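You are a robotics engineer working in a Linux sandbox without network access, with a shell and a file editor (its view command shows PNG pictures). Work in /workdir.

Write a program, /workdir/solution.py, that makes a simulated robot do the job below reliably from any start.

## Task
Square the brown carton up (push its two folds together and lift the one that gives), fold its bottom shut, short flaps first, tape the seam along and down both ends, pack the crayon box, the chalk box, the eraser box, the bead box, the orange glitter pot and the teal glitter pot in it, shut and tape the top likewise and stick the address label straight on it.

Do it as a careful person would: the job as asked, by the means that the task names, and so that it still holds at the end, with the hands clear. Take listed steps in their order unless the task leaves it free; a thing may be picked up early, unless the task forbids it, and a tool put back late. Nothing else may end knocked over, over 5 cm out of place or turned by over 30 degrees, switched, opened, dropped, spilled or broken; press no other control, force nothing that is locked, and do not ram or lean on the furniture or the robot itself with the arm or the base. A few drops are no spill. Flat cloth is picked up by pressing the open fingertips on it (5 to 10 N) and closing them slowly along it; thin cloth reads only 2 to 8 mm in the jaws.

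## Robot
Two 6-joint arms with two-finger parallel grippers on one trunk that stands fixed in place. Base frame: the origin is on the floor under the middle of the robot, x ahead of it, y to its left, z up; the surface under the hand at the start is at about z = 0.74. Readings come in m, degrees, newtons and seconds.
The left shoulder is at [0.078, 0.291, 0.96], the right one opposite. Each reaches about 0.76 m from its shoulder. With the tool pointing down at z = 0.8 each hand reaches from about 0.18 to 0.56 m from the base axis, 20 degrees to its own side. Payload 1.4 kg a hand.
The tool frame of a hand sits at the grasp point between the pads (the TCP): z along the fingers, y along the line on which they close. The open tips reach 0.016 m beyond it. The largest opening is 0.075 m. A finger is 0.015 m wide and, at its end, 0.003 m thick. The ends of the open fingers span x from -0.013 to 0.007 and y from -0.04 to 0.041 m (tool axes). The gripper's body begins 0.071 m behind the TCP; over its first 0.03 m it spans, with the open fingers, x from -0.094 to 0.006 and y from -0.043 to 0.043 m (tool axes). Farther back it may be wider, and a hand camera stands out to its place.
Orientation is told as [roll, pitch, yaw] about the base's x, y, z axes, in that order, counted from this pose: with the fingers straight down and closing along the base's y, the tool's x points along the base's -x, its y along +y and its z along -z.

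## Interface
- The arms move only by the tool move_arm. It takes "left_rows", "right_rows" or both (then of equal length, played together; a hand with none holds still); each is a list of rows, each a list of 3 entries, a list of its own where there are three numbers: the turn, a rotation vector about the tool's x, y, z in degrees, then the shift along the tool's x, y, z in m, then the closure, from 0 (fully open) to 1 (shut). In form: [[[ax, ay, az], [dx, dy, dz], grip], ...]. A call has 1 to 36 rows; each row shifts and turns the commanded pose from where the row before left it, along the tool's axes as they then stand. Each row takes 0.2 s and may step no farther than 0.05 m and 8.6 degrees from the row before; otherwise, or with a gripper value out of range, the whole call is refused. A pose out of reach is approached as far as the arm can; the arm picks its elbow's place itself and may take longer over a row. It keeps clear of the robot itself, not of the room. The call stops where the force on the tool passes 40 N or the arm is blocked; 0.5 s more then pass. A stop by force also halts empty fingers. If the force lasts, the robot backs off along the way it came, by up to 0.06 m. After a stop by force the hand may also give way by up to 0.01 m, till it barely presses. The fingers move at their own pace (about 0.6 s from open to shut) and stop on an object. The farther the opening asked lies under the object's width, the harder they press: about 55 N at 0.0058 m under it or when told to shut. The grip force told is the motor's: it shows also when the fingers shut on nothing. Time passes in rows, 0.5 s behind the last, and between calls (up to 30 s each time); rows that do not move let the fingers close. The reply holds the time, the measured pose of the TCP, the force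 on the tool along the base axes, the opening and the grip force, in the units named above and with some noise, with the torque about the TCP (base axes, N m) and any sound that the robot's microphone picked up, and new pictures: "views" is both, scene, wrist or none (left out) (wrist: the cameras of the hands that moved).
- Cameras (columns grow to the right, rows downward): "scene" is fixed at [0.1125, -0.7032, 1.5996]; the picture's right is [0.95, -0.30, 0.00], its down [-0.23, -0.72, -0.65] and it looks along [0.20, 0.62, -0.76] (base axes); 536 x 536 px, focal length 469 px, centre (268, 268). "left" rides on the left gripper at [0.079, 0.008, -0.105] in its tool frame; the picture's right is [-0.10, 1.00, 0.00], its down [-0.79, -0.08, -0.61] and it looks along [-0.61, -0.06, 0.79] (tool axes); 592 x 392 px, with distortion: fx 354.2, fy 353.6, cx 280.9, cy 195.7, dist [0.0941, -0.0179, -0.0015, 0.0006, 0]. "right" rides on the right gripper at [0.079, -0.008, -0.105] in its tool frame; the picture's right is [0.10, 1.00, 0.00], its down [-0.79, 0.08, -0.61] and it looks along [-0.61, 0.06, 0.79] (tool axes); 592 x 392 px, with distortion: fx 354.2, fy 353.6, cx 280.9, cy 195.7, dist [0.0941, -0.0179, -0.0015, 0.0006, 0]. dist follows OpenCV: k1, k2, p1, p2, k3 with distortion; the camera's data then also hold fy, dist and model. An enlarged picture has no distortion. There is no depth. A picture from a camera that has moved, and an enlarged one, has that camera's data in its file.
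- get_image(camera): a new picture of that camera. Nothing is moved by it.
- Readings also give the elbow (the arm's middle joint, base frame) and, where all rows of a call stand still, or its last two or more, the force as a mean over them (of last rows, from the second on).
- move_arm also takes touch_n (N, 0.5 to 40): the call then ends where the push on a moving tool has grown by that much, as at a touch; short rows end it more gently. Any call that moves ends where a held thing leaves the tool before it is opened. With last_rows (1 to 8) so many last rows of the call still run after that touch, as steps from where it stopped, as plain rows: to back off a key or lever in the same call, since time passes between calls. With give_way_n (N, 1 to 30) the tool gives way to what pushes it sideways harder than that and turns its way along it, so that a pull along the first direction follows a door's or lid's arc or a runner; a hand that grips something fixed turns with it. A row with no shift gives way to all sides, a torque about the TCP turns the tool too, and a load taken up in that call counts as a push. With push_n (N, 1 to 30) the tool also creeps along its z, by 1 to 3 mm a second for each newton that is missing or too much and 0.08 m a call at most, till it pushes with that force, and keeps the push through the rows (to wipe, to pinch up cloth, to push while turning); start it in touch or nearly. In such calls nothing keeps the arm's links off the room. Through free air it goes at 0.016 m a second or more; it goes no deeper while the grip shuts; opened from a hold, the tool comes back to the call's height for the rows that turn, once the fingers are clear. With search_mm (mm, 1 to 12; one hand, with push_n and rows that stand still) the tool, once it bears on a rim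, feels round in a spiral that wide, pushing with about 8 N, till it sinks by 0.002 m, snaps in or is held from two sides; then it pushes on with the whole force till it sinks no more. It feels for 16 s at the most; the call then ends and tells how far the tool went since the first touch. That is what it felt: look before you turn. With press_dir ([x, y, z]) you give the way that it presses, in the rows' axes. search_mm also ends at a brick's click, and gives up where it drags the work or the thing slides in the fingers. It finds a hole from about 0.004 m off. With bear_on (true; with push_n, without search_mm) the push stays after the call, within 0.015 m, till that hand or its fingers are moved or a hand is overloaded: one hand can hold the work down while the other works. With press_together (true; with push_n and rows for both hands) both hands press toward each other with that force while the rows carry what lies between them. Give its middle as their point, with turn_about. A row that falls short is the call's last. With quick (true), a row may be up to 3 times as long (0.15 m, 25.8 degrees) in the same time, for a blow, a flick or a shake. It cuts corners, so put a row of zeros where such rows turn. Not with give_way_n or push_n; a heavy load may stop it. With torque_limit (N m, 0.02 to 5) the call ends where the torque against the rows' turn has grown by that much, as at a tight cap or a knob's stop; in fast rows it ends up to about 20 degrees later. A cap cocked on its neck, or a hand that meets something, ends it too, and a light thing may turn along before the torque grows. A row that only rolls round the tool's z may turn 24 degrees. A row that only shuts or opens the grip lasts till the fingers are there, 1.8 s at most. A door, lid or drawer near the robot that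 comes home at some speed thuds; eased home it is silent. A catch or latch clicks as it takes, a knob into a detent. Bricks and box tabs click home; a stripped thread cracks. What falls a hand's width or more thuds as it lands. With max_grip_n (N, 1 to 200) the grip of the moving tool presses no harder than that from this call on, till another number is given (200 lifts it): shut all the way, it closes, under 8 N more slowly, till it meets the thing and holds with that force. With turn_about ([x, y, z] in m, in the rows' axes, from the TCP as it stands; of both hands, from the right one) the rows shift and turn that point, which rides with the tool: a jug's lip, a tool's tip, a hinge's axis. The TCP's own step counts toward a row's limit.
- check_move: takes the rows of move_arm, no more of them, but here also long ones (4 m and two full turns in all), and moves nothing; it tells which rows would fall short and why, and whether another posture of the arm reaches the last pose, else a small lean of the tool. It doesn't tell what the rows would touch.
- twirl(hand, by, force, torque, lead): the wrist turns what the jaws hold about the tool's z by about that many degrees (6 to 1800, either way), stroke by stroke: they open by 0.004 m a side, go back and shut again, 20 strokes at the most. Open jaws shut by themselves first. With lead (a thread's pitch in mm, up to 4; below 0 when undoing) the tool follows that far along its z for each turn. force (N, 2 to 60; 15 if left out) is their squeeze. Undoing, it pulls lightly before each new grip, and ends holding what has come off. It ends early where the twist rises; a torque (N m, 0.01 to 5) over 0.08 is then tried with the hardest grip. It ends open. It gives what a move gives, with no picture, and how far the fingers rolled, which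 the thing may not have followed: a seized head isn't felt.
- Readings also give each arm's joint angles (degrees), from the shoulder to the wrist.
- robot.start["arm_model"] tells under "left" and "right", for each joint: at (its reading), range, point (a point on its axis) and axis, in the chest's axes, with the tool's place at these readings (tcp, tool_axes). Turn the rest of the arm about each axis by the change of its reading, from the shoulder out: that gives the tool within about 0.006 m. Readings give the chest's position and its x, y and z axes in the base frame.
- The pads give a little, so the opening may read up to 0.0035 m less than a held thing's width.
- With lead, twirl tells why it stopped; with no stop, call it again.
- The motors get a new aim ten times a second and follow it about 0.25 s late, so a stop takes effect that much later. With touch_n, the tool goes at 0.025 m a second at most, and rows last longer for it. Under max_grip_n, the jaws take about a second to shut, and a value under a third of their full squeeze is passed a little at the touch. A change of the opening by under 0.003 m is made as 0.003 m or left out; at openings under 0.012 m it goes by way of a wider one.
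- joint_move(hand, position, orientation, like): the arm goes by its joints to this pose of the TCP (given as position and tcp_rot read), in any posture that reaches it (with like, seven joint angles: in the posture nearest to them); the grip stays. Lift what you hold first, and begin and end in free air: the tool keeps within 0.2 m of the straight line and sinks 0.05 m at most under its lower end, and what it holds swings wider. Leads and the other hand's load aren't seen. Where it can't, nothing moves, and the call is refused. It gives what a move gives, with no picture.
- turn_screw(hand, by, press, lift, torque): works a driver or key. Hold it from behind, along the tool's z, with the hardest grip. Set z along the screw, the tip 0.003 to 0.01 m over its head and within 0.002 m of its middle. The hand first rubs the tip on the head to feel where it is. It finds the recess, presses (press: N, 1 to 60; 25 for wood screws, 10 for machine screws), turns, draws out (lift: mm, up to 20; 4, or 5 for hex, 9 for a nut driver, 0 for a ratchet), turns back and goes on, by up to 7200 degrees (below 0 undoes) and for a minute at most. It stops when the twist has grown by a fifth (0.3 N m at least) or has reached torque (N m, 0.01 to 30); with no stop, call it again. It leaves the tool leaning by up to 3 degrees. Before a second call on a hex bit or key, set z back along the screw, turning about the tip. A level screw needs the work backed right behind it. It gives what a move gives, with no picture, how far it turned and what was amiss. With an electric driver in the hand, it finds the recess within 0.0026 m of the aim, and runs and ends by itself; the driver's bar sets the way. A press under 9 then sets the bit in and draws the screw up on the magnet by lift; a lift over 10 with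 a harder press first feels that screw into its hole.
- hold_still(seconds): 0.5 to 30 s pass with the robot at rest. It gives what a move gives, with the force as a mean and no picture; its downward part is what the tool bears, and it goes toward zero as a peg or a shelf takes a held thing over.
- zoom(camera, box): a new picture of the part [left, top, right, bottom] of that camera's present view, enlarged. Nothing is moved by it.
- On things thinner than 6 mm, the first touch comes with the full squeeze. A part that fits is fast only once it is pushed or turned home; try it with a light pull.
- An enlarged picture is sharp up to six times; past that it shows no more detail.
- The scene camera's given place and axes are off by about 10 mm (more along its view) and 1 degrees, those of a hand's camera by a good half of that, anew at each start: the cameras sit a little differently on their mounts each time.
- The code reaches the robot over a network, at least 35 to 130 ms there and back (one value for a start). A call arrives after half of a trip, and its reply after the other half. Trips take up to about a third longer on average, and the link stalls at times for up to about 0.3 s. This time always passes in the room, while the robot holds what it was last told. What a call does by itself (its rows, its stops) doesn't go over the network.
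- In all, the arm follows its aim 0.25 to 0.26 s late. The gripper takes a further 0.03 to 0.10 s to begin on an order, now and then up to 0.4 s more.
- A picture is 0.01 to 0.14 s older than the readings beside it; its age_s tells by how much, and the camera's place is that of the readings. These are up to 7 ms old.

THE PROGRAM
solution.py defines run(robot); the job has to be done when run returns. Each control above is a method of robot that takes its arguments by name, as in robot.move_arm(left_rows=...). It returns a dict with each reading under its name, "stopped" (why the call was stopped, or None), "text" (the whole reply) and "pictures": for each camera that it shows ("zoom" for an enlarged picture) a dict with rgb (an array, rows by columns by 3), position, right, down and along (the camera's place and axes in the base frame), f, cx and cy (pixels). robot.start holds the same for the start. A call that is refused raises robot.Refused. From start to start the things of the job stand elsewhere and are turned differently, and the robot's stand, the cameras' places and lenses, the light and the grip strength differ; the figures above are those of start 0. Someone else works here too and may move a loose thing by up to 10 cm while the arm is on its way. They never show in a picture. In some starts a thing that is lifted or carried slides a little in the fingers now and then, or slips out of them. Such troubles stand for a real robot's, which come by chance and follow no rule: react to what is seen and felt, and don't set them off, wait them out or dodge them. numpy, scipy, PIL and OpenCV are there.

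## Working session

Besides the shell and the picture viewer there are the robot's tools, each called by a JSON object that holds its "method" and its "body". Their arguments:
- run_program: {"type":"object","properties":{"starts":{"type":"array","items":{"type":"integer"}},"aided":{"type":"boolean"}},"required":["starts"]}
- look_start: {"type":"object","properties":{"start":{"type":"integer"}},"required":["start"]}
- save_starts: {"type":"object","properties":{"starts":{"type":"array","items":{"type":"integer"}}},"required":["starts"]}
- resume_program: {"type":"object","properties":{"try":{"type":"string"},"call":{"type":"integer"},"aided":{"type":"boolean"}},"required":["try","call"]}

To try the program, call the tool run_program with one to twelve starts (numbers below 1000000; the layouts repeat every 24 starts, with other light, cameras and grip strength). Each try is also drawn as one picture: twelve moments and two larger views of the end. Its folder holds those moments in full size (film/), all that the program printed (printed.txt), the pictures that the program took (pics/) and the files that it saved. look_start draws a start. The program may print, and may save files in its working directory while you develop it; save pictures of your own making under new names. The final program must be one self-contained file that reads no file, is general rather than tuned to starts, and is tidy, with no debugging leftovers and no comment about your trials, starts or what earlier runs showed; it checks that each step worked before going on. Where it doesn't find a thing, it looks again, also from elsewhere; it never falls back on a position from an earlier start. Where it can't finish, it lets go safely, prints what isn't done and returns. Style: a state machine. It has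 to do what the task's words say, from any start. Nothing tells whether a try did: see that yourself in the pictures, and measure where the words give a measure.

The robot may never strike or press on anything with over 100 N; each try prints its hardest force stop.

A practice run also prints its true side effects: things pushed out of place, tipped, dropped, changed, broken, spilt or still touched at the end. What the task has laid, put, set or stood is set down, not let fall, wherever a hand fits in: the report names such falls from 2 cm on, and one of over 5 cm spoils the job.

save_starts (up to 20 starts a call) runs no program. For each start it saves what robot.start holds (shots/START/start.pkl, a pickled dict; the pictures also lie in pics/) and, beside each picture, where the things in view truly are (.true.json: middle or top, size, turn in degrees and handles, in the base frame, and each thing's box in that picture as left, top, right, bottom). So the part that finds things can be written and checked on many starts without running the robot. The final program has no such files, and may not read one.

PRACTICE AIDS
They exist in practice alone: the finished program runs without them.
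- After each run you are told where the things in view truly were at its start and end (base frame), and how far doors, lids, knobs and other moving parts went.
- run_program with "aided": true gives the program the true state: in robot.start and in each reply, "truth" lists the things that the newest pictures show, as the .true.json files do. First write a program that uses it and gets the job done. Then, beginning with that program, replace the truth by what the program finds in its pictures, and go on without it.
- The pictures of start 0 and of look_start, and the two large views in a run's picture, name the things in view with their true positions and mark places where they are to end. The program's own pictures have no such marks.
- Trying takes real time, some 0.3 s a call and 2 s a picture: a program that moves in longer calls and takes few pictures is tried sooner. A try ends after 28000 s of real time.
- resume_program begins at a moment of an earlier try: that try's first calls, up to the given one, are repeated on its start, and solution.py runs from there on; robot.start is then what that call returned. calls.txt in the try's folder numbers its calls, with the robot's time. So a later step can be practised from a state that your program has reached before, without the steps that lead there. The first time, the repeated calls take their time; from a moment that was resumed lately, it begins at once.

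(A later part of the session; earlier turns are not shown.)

```bash
cd /workdir && wc -l src/*.py && dev/s.sh 134 | cut -c1-220 | head -150
```

```text
   160 src/a_head.py
   240 src/b_arm.py
   155 src/c_cam.py
   433 src/d_body.py
   172 src/e_flat.py
    71 src/f_carton.py
   215 src/g1_square.py
   241 src/g2_flaps.py
   168 src/g3_tape.py
    32 src/g4_turn.py
   174 src/g5_pack.py
   144 src/g6_label.py
   418 src/g7_see.py
   448 src/h_job.py
  3071 total
--- 134_start48: find_carton#0 calibrate#14 survey#84 shift_gun#89 make_room#110 make_room#132 make_room#157 make_room#179 place_flat#180 place_flat#204 square#205 stand_up#220 true_up#231 crease#249 crease#264 centre#26
TROUBLE fold the left flap is not between the jaws @fold:2920>left_flap:1659
TROUBLE review the carton is not as expected @review:2933>see_flaps:2927>see_carton:2735
TROUBLE review the carton is not as expected @review:2933>see_flaps:2927>see_carton:2735
end #354 t683 wall 843 ['fold the bottom shut and tape it', 'pack the crayon box', 'pack the chalk box', 'pack the eraser box', 'pack the bead box', 'pack the orange glitter pot', 'pack the teal glitt
  #302 t526 move_arm !! stopped in row 11 (left hand): the held thing left the tool; the commanded pose is now the measured one st
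--- 134_start49: find_carton#0 calibrate#14 survey#84 shift_gun#89 make_room#110 make_room#133 make_room#156 place_flat#157 place_flat#178 square#179 stand_up#194 true_up#205 crease#221 crease#236 centre#237 fold#237 tap
TROUBLE tape the left arm cannot reach @tape:2946>hold_down:1855>put_finger:2084>approach:914>travel:888
TROUBLE fold the left flap is not between the jaws @fold:2920>left_flap:1659
  tape seen [0.42 0.   1.  ]
  tape seen [1. 1. 1.]
TROUBLE pack the left arm cannot reach @pack:3003>take:2825>travel:888
end #749 t1532 wall 1825 ['pack the chalk box', 'pack the eraser box', 'pack the bead box', 'pack the orange glitter pot', 'pack the teal glitter pot', 'fold the top shut and tape it', 'stick the labe
--- 134_start51: find_carton#0 calibrate#15 survey#86 shift_gun#91 make_room#112 make_room#123 make_room#134 make_room#145 make_room#156 make_room#166 make_room#176 make_room#187 make_room#198 make_room#208 
end #208 t299 wall 350 ['square the carton up', 'fold the bottom shut and tape it', 'pack the crayon box', 'pack the chalk box', 'pack the eraser box', 'pack the bead box', 'pack the orange glitter po
--- 134_start53: find_carton#0 calibrate#14 survey#85 shift_gun#90 make_room#112 make_room#136 make_room#159 place_flat#160 square#161 stand_up#179 place_flat#180 square#181 stand_up#197 true_up#210 crease#229 crease#244
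TROUBLE square stopped in row 4 (right hand): the force on the tool passed its limit at 40 N  @square:2876>pop:1359>move:690>play:641
  tape seen [1. 1. 1.]
TROUBLE pack the left arm cannot reach @pack:3003>take:2825>travel:888
TROUBLE pack the left arm cannot reach @pack:3003>take:2825>travel:888
end #709 t1310 wall 1497 ['pack the teal glitter pot', 'fold the top shut and tape it', 'stick the label on', 'put the tape gun back']
  #169 t252 move_arm !! stopped in row 4 (right hand): the force on the tool passed its limit at 40 N (the readings are from after
--- 134_start54: find_carton#0 calibrate#14 survey#84 shift_gun#89 make_room#111 make_room#127 
TROUBLE make_room stopped in row 3 (left hand): the force on the tool passed its limit at 42 N   @make_room:2851>take:2833>pick:1980>shut:739>move:690>play:641
TROUBLE let_go 'NoneType' object has no attribute 'inverse' Traceback (most recent call last):
AttributeError: 'NoneType' object has no attribute 'inverse'
TROUBLE let_go 'NoneType' object has no attribute 'inverse' Traceback (most recent call last):
AttributeError: 'NoneType' object has no attribute 'inverse'
TROUBLE let_go 'NoneType' object has no attribute 'inverse' Traceback (most recent call last):
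AttributeError: 'NoneType' object has no attribute 'inverse'
end #127 t185 wall 236 ['square the carton up', 'fold the bottom shut and tape it', 'pack the crayon box', 'pack the chalk box', 'pack the eraser box', 'pack the bead box', 'pack the orange glitter po
  #123 t185 move_arm !! stopped in row 3 (left hand): the force on the tool passed its limit at 42 N (the readings are from after 
--- 134_start56: find_carton#0 calibrate#14 survey#84 shift_gun#89 make_room#106 make_room#130 place_flat#131 square#132 stand_up#147 true_up#159 crease#177 crease#192 centre#193 fold#193 tape#253 check_tape#317 centre#3
  tape seen [0.85 1.   1.  ]
  tape seen [1. 1. 1.]
TROUBLE pack the left arm cannot reach @pack:3003>take:2825>travel:888
TROUBLE pack the left arm cannot reach @pack:3003>take:2825>travel:888
TROUBLE pack the left arm cannot reach @pack:3003>take:2825>travel:888
end #710 t1351 wall 1591 ['pack the orange glitter pot', 'pack the teal glitter pot', 'fold the top shut and tape it', 'stick the label on', 'put the tape gun back']
--- 134_start57: find_carton#0 calibrate#14 survey#84 shift_gun#89 make_room#111 make_room#135 make_room#158 place_flat#159 square#160 stand_up#176 true_up#187 crease#203 crease#218 centre#219 fold#219 tape#294 check_tap
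  tape seen [1.   1.   0.13]
  tape seen [1. 1. 0.]
TROUBLE fold the left flap is not between the jaws @fold:2920>left_flap:1659
  tape seen [1. 1. 1.]
TROUBLE pack stopped in row 2 (left hand): the force on the tool passed its limit at 40 N   @pack:3003>take:2833>pick:1976>move:690>play:641
TROUBLE let_go 'NoneType' object has no attribute 'inverse' Traceback (most recent call last):
AttributeError: 'NoneType' object has no attribute 'inverse'
TROUBLE let_go 'NoneType' object has no attribute 'inverse' Traceback (most recent call last):
AttributeError: 'NoneType' object has no attribute 'inverse'
TROUBLE let_go 'NoneType' object has no attribute 'inverse' Traceback (most recent call last):
AttributeError: 'NoneType' object has no attribute 'inverse'
end #602 t1223 wall 1502 ['pack the crayon box', 'pack the chalk box', 'pack the eraser box', 'pack the bead box', 'pack the orange glitter pot', 'pack the teal glitter pot', 'fold the top shut and ta
  #598 t1223 move_arm !! stopped in row 2 (left hand): the force on the tool passed its limit at 40 N (the readings are from after
--- 134_start59: find_carton#0 calibrate#14 survey#84 shift_gun#89 make_room#110 make_room#116 make_room#140 place_flat#141 square#142 stand_up#158 true_up#172 crease#189 crease#203 centre#204 fold#204 tape#273 check_tap
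  tape seen [1. 1. 1.]
TROUBLE turn the carton is not as expected @turn:2965>posture:2623
TROUBLE turn the carton is not as expected @turn:2965>posture:2623
TROUBLE turn the carton is not as expected @turn:2965>posture:2623
end #382 t746 wall 1035 ['pack the crayon box', 'pack the chalk box', 'pack the eraser box', 'pack the bead box', 'pack the orange glitter pot', 'pack the teal glitter pot', 'fold the top shut and tap
--- 134_start61: find_carton#0 calibrate#14 survey#84 shift_gun#89 make_room#110 make_room#118 make_room#127 make_room#136 make_room#145 make_room#153 make_room#161 make_room#171 make_room#182 make_room#190 
end #190 t289 wall 373 ['square the carton up', 'fold the bottom shut and tape it', 'pack the crayon box', 'pack the chalk box', 'pack the eraser box', 'pack the bead box', 'pack the orange glitter po
--- 134_start65: find_carton#0 calibrate#15 survey#90 shift_gun#95 make_room#116 make_room#136 place_flat#137 square#138 stand_up#154 true_up#168 crease#184 crease#199 centre#200 fold#200 tape#270 check_tape#341 turn#351
  tape seen [1. 1. 1.]
TROUBLE turn the carton is not as expected @turn:2965>posture:2623
TROUBLE pack the crayon box is not held @pack:3003>take:2834
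TROUBLE pack the left arm cannot reach @pack:3003>take:2825>travel:888
end #463 t912 wall 1156 ['pack the crayon box', 'pack the chalk box', 'pack the eraser box', 'pack the bead box', 'pack the orange glitter pot', 'pack the teal glitter pot', 'fold the top shut and tap
  #441 t886 move_arm !! stopped in row 5 (left hand): the held thing left the tool; the commanded pose is now the measured one sto
--- 134_start67: find_carton#0 calibrate#15 survey#85 shift_gun#90 make_room#111 make_room#135 make_room#160 make_room#184 place_flat#185 place_flat#204 square#205 stand_up#222 place_flat#223 square#224 stand_up#238 true
TROUBLE square stopped in row 8 (right hand): the force on the tool passed its limit at 40 N  @square:2876>pop:1359>move:690>play:641
  tape seen [1. 1. 0.]
TROUBLE fold the left flap is not between the jaws @fold:2920>left_flap:1659
  tape seen [1. 1. 0.]
TROUBLE fold the left flap is not between the jaws @fold:2920>left_flap:1659
end #510 t986 wall 1220 ['fold the bottom shut and tape it', 'pack the crayon box', 'pack the chalk box', 'pack the eraser box', 'pack the bead box', 'pack the orange glitter pot', 'pack the teal glit
  #213 t314 move_arm !! stopped in row 8 (right hand): the force on the tool passed its limit at 40 N (the readings are from after
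--- 134_start69: find_carton#0 calibrate#14 survey#84 shift_gun#89 shift_gun#135 shift_gun#168 shift_gun#201 
TROUBLE shift_gun the gun is not to be seen @shift_gun:2815>lay_gun:2803>confirm:2539>find:2528
TROUBLE shift_gun the gun is not to be seen @shift_gun:2809>fetch_gun:2795>confirm:2539>find:2528
TROUBLE shift_gun the gun is not to be seen @shift_gun:2809>fetch_gun:2795>confirm:2539>find:2528
end #201 t354 wall 378 ['square the carton up', 'fold the bottom shut and tape it', 'pack the crayon box', 'pack the chalk box', 'pack the eraser box', 'pack the bead box', 'pack the orange glitter po
  #106 t165 move_arm !!  heard: thud
```

```bash
cd /workdir && cat src/h_job.py
```

```text
# ---------------------------------------------------------------- laying out the work

def work_spot(card, on_table):
    """The carton as it is to stand: in easy reach, well on the table and clear of the card."""
    def cost(carton):
        return abs(carton.pose.p[0] - .47) + 10 * (max(.11 - on_table(carton.pose.p), 0) + max(.04 - gap(carton.hull, [card]), 0))

    return min((standing(x, -.05 - .5 * max(x - .47, 0), -38) for x in np.arange(.43, .531, .005)), key=cost)


def work_zones(carton, beside=.14):
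    """What must be free round the carton, for the hands and for the gun."""
    ground = level(*carton.pose.p[:2], TABLE, carton.pose.yaw)
    return [block(ground, (-.2, -.14, 0), (.15, beside, .06)), block(ground, (-.2, -.04, 0), (.22, .04, .06))]


def squaring_room(body, flat, work):
    squaring = Squaring(body, flat)
    return min(squaring.room, StandingUp(body, "left", LEFT, squaring.lying(60), work._replace(corner=60)).room)


def squaring_spot(body, flat, work):
    """The place nearest to the flat carton where it can be squared and stood up."""
    places = [level(x, y, TABLE, yaw) for x in (.43, .45, .47, .49) for y in (0, .04, .08, .12) for yaw in (-100, -90, -80)]
    places = [place for place in places if gap(moved(FLAT, place), [body.things["card"]]) > .015]
    places.sort(key=lambda place: norm(place.p - flat.p) + .002 * abs(wrap(place.yaw - flat.yaw)))
    rooms = []
    for place in [flat] + places:
        rooms.append(squaring_room(body, place, work))
        if rooms[-1] > (8 if place is flat else 11):
            break
    log("  squaring rooms", ints(rooms))
    return ([flat] + places)[int(np.argmax(rooms))]


# ---------------------------------------------------------------- the job

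ANY_CARD = block(BASE, (.6, -.45, .7), (1.2, .4, 1.04))
SQUARE, LABEL_ON, GUN_BACK = "square the carton up", "stick the label on", "put the tape gun back"
SHUT_END = {end: f"fold the {end} shut and tape it" for end in ("bottom", "top")}
PACK = {name: f"pack the {name}" for name in GOODS}


class Job:
    """The state machine. Each state does one step, checks it and names the next state.

    After trouble the hands let go and draw back, and the state begins again with a new look."""

    TRIES = {"make_room": 16, "place_flat": 14, "square": 8, "stand_up": 10, "true_up": 6, "crease": 8, "centre": 12, "turn": 10, "pack": 8}
    AFTER_TROUBLE = {"square": "stand_up", "true_up": "stand_up", "fold": "review", "tape": "review", "check_tape": "review",
                     "lean": "review", "pack": "centre"}

    def __init__(self, robot):
        self.body = Body(robot)
        self.eyes = Eyes(self.body)
        self.state, self.visits = "find_carton", Counter()
        self.todo = [SQUARE, SHUT_END["bottom"], *PACK.values(), SHUT_END["top"], LABEL_ON]
        self.flat = self.flat_goal = self.outcomes = self.carton = self.work = None
        self.gun_home = self.gun_rest = self.gun_grip = self.in_hand = None

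    def step(self):
        self.visits[self.state] += 1
        if self.visits[self.state] > self.TRIES.get(self.state, 5):
            print(f"{self.state}: giving up")
            self.state = "return_gun" if GUN_BACK in self.todo and self.state != "return_gun" else None
            return
        try:
            self.state = getattr(self, self.state)()
        except Exception as trouble:
            print(f"{self.state}: {trouble}"); log("TROUBLE", self.state, trouble, where(trouble))
            self.state = self.AFTER_TROUBLE.get(self.state, self.state)
            self.recover()

    def recover(self):
        for _ in range(3):
            try:
                return self.let_go()
            except Exception as trouble:
                print(f"letting go: {trouble}"); log("TROUBLE", "let_go", trouble, where(trouble))

    def let_go(self):
        """Put down what is held, stop pressing, and draw the hands back."""
        body = self.body
        if "gun" not in body.things and self.gun_rest is not None and holds_gun(body):
            self.lay_gun(self.gun_rest)
        if self.in_hand and body.left.width > .02:
            self.put_aside()
        self.in_hand = None
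        for hand, arm in body.arms.items():
            arm.carry()
            body.move(**{hand: [FREE] + [closure(arm.width + .02)] * 3 * arm.pinching}, max_grip_n=200)
        for hand in HANDS:
            body.leave(hand)
        body.park(*HANDS)

    def done(self, step):
        if step in self.todo:
            self.todo.remove(step)
            self.visits.clear()

    @property
    def end(self):
        """The end of the carton that is being shut."""
        return "bottom" if SHUT_END["bottom"] in self.todo else "top"

    def see_carton(self, *guesses, **doubt):
        guesses = guesses or [self.carton]
        carton = self.eyes.carton(guesses, **doubt) or self.eyes.carton(guesses, **{**doubt, "spread": .05, "turn": 20})
        if carton is None:
            raise Trouble("the carton is not as expected")
        self.carton = carton
        return carton

    # -------------------------------------------------------------- getting ready

    def find_carton(self):
        body = self.body
        body.move(left=0.0, right=0.0)
        body.things["card"] = ANY_CARD
        self.flat = self.eyes.flat()
        self.eyes.seek("card")
        return "calibrate"

    def calibrate(self):
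        body, sightings = self.body, {}
        for hand, arm in body.arms.items():
            sightings[hand] = []
            for pose in calibration_poses(body, hand, self.flat, 11):
                body.travel(hand, pose)
                body.wait(.5)
                camera = body.picture(hand)
                edges = aligned_on_flat(camera, self.flat)
                if edges is not None:
                    sightings[hand].append(Sighting(arm.q - WIND_UP * arm.strain, camera, edges))
            body.park(hand)
        before, self.flat = self.flat, self.eyes.flat(self.flat)
        camera = body.look(self.flat.p, .28)
        edges = aligned_on_flat(camera, self.flat)
        if not near(before, self.flat, .005, 1.5) or edges is None or min(map(len, sightings.values())) < 6:
            return "calibrate"
        self.flat, misfits = calibrate(body, self.flat, sightings, [Sighting(None, camera, edges)]); log("calibrated", {h: len(s) for h, s in sightings.items()}, np.round(misfits, 1), self.flat.p, self.flat.yaw)
        return "survey"

    def survey(self):
        body, eyes = self.body, self.eyes
        eyes.table = None
        missing = eyes.seek("card", "gun", "feeder", *GOODS)
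        if missing:
            raise Trouble("not to be seen: " + ", ".join(missing))
        self.work = work_spot(body.things["card"], eyes.on_table)
        self.flat = eyes.flat(self.flat)
        self.flat_goal = squaring_spot(body, self.flat, self.work); log("  work", self.work.pose.p, "flat", self.flat.p, round(self.flat.yaw), "->", self.flat_goal.p, round(self.flat_goal.yaw))
        return "shift_gun"

    def zones(self, beside=.14):
        """What must be kept free for the steps to come."""
        zones = work_zones(self.work, beside)
        if SQUARE in self.todo:
            zones += [moved(FLAT, frame) for frame in sliding_way(self.flat, self.flat_goal, FLAT, self.body.things["card"])]
            zones.append(block(self.flat_goal, (-.265, -.09, 0), (.225, .11, .06)))
        return zones

    def fetch_gun(self, grip=None):
        """Take the gun up in this grip, or in the plain one that reaches it."""
        body, eyes = self.body, self.eyes
        for _ in range(4):
            gun = eyes.places["gun"] if "gun" in body.things else eyes.find("gun")
            chosen = grip or plain_grip(body, gun)
            over_gun(body, gun, chosen)
            if eyes.confirm("gun", "right") and take_gun(body, eyes.places["gun"], chosen):
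                return chosen
            body.right.carry()
        raise Trouble("the tape gun could not be taken")

    def lay_gun(self, place):
        lay_gun(self.body, place)
        self.eyes.note("gun", place)
        if not self.eyes.confirm("gun", "right"):
            raise Trouble("the tape gun does not lie where it was put")

    def shift_gun(self):
        """Lay the gun out of the way, and turned so that it can be taken for taping."""
        body, eyes = self.body, self.eyes
        self.gun_grip = self.fetch_gun()
        self.gun_rest = eyes.places["gun"]
        if self.gun_home is None:
            self.gun_home = eyes.places["gun"]
            self.todo.append(GUN_BACK)
        self.gun_rest = gun_rest(body, self.gun_grip, self.zones() + body.surroundings, eyes.on_table)
        self.lay_gun(self.gun_rest)
        body.park("right")
        return "make_room"

    def take(self, name, to_pack):
        """Take up one of the goods; tell whether the jaws hold it."""
        body, eyes = self.body, self.eyes
        grip, _ = best_grip(body, name, eyes.places[name], to_pack)
        low_camera = grip.tilt > (32 if is_round(GOODS[name]) else 46)
        if low_camera:
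            body.travel("left", body.lookout("left", eyes.places[name].p, .2), 0)
        else:
            over_good(body, name, eyes.places[name], grip)
        if not eyes.confirm(name, "left"):
            return False
        if low_camera:
            over_good(body, name, eyes.places[name], grip)
        self.in_hand = name
        if not pick(body, name, eyes.places[name], grip):
            raise Trouble(f"the {name} is not held")
        return True

    def put_aside(self):
        body, good = self.body, GOODS[self.in_hand]
        spots = grid((.27, .18), (.6, .56), .02, TABLE).reshape(-1, 3)
        gaps = np.min([distance_to(zone, spots) for zone in self.zones(.17)] + [self.eyes.on_table(spots)], 0)
        place = set_aside(body, self.in_hand, spots[gaps > good.size[0] / 2 + .025, :2])
        self.eyes.note(self.in_hand, place)
        self.in_hand = None

    def make_room(self):
        """Move the goods that lie in the way of the work."""
        for name in GOODS:
            if name not in self.body.things:
                self.eyes.find(name)
            if gap(self.body.things[name], self.zones(.17)) < .008:
                if self.take(name, False):
                    self.put_aside()
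                return "make_room"
        self.body.park("left")
        return "place_flat"

    # -------------------------------------------------------------- opening the carton

    def place_flat(self):
        body = self.body
        self.flat = self.eyes.flat(self.flat)
        if near(self.flat, self.flat_goal, .01, 4) or squaring_room(body, self.flat, self.work) > 8:
            return "square"
        way = sliding_way(self.flat, self.flat_goal, FLAT, body.things["card"])
        self.flat = slide(body, way, FLAT, FLAT_PRESSES)
        body.things["carton"] = moved(FLAT, self.flat)
        body.park(*HANDS)
        return "place_flat"

    def square(self):
        body = self.body
        squaring = Squaring(body, self.flat)
        width, force = ((.012, 18), (.015, 21), (.009, 21))[(self.visits["square"] - 1) % 3]
        self.outcomes = [squaring.lying(60), squaring.lying(35, -.16), squaring.lying(4, -.18)]
        squaring.reach(width)
        if not near(self.eyes.flat(self.flat), self.flat, .006, 2) or not squaring.pop(force):
            return "place_flat"
        body.things["carton"] = self.outcomes[0]
        squaring.open(); dbg("opened")
        return "stand_up"

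    def stand_up(self):
        body = self.body
        body.park("right")
        tube = self.see_carton(*self.outcomes, spread=.025, shear=14)
        if not 15 < tube.corner < 165:
            return "place_flat"
        if tube.pose.R[2, 2] < .5:
            self.carton = self.work._replace(corner=tube.corner)
            self.outcomes = [self.carton, tube, *toppled(self.carton)]
            max((StandingUp(body, hand, LEFT, tube, self.carton) for hand in HANDS), key=lambda plan: min(plan.room, 3)).stand()
        return "true_up"

    def true_up(self):
        """Bring the tube to its spot and square it, with the far flap leaned in as a brace."""
        carton = self.see_carton(spread=.02, turn=10, shear=12)
        lean_far_flap(self.body, carton, truing_shapes(carton, self.work)); dbg("trued")
        self.carton = self.work.folded([FAR], 25)
        self.body.park("left")
        return "crease"

    def crease(self):
        body, carton = self.body, self.see_carton(shear=10, bend=(6, 15, 6, 6))
        if carton.upper[FAR] < 10 or abs(carton.corner - 90) > 16 or not near(carton.pose, self.work.pose, .03, 10):
            return "true_up"
        if carton.upper[FAR] > 42 and abs(carton.corner - 90) < 9:
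            self.done(SQUARE)
            return "centre"
        crease_far_flap(body, carton); dbg("creased")
        self.carton = body.things["carton"] = carton.folded([FAR], 60)._replace(corner=90.0)
        body.park("right")
        return "crease"

    # -------------------------------------------------------------- shutting and taping an end

    def fold(self):
        folding = Folding(self.body, self.eyes, self.carton._replace(corner=90.0))
        if self.carton.upper[LEFT] < 30:
            folding.short_flaps()
        folding.left_flap()
        self.carton = folding.right_flap()
        return "tape"

    def see_flaps(self):
        """See from all sides how the upper flaps stand; tell whether they are shut."""
        self.carton = self.carton._replace(upper=(70.0, 70.0, 25.0, 45.0))
        carton = self.see_carton(views=3, spread=.025, turn=10, shear=4, bend=(25,) * 4)
        if min(carton.upper[RIGHT:]) > 78:
            self.carton = carton._replace(upper=SHUT)
        return self.carton.upper == SHUT

    def review(self):
        return "check_tape" if self.see_flaps() else "centre"

    def tape(self):
        body = self.body
        if not body.left.force.any():
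            self.carton = hold_shut(body, self.eyes, self.carton)
        self.fetch_gun(REVERSED)
        carton = self.see_carton(spread=.008, turn=3, bend=(0, 0, 15, 15))
        if min(carton.upper) < 78:
            raise Trouble("the flaps are not shut")
        carton = self.carton = carton._replace(upper=SHUT)
        taping = Taping(body, carton)
        taping.begin(); dbg("begun")
        taping.hold_down(carton); dbg("held")
        taping.finish(); dbg("cut")
        self.lay_gun(self.gun_rest)
        body.move(left=[FREE, body.left.aimed.shifted(.04 * Z)])
        body.park(*HANDS)
        return "check_tape"

    def check_tape(self):
        self.carton = self.see_carton(bend=(0,) * 4)._replace(upper=SHUT)
        if self.eyes.tape_missing(self.carton):
            self.see_flaps()
            return "centre"
        end = self.end
        self.done(SHUT_END[end])
        return "turn" if end == "bottom" else "label"

    def turn(self):
        """Tip the carton from its open flaps onto its end, and from there stand it on its bottom."""
        body = self.body
        carton = self.carton = self.eyes.posture(self.carton)
        if carton.pose.R[2, 2] < .5:
            self.carton = standing(*self.work.pose.p[:2], self.work.pose.yaw, lower=SHUT)
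            StandingUp(body, "right", FAR, carton, self.carton).stand()
        elif carton.lower == SHUT:
            if not near(carton.pose, self.work.pose, .01, 3.5):
                self.slide_carton(self.work.pose)
            return "centre"
        elif near(carton.pose, self.work.pose, .03, 12):
            self.carton = postures(carton)[1]
            tip_over(body, carton)
        else:
            self.slide_carton(self.work.pose)
        body.park(*HANDS)
        return "turn"

    def slide_carton(self, goal):
        body, carton = self.body, self.carton
        shape = moved(carton.hull, carton.pose.inverse())
        way = sliding_way(carton.pose, level(*goal.p[:2], carton.pose.p[2], goal.yaw), shape, body.things["card"])
        self.carton = body.things["carton"] = carton._replace(pose=slide(body, way, shape, CARTON_CLAMPS))
        self.see_carton(bend=(6 * (carton.upper != SHUT),) * 4)

    def centre(self):
        if not near(self.carton.pose, self.work.pose, .018, 7):
            self.slide_carton(self.work.pose)
            return "centre"
        if self.end == "top" and set(PACK.values()) & set(self.todo):
            return "pack"
        if self.carton.upper == SHUT:
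            return "tape"
        return "lean" if self.carton.upper[FAR] < 10 else "fold"

    def pack(self):
        body = self.body
        name = next(name for name, step in PACK.items() if step in self.todo)
        place = self.eyes.places[name] if name in body.things else self.eyes.find(name)
        to_pack = best_grip(body, name, place, True)[1] > 6
        if not self.take(name, to_pack):
            return "pack"
        if not to_pack:
            self.put_aside()
            return "pack"
        put_in(body, self.carton, name)
        self.in_hand = None
        if self.eyes.in_carton(name, self.carton) or self.eyes.seek(name):
            self.done(PACK[name])
        self.see_carton(spread=.006, turn=3); inside_view(self)
        return "centre"

    def lean(self):
        self.body.park("left")
        lean_far_flap(self.body, self.carton)
        self.carton = self.carton.folded([FAR], 25)
        self.body.park("right")
        self.see_carton(bend=(6, 15, 6, 6))
        return "centre"

    # -------------------------------------------------------------- the label, and clearing up

    def label(self):
        body, eyes = self.body, self.eyes
        body.travel("right", body.lookout("right", eyes.places["feeder"].shifted(.075 * Z).p, .25))
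        if not eyes.confirm("feeder", "right"):
            return "label"
        labelling = Labelling(body, eyes.places["feeder"].shifted(.075 * Z), self.carton)
        labelling.take(); label_view(self, labelling, "taken")
        labelling.bring(); label_view(self, labelling, "laid")
        for _ in range(3):
            laid = eyes.label(labelling.place, LAYING[2])
            if laid is None:
                raise Trouble("the label is not in the hand")
            if near(laid, labelling.place, .02, 8):
                break
            labelling.correct(laid)
        labelling.stick()
        labelling.smooth()
        body.park(*HANDS); label_view(self, labelling, "smoothed")
        stuck = eyes.label(labelling.place)
        if stuck and near(stuck, labelling.place, .03, 10):
            self.done(LABEL_ON)
        return "return_gun"

    def return_gun(self):
        body, carton = self.body, self.see_carton(bend=(0,) * 4)

        def in_the_way(shift):
            hull = Block(carton.hull.pose.shifted(shift), carton.hull.half)
            room = min(1000 * gun_room(self.gun_home, [hull]), grip_rooms(body, [self.gun_home], [self.gun_grip], [hull])[0] + 4)
            return room < (22 if shift.any() else 10) - 15 * (grip_rooms(body, [self.gun_home], [self.gun_grip])[0] < 18)

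        shift = next(y * Y for y in np.arange(0, .3, .01) if y > .28 or not in_the_way(y * Y))
        if shift.any():
            self.slide_carton(carton.pose.shifted(shift))
            return "return_gun"
        self.fetch_gun(self.gun_grip)
        self.lay_gun(self.gun_home)
        body.park(*HANDS)
        self.done(GUN_BACK)
        return None


def run(robot):
    job = Job(robot)
    while job.state:
        job.step()
    print("Not done: " + "; ".join(job.todo) if job.todo else "The carton is packed, taped and labelled.")
```

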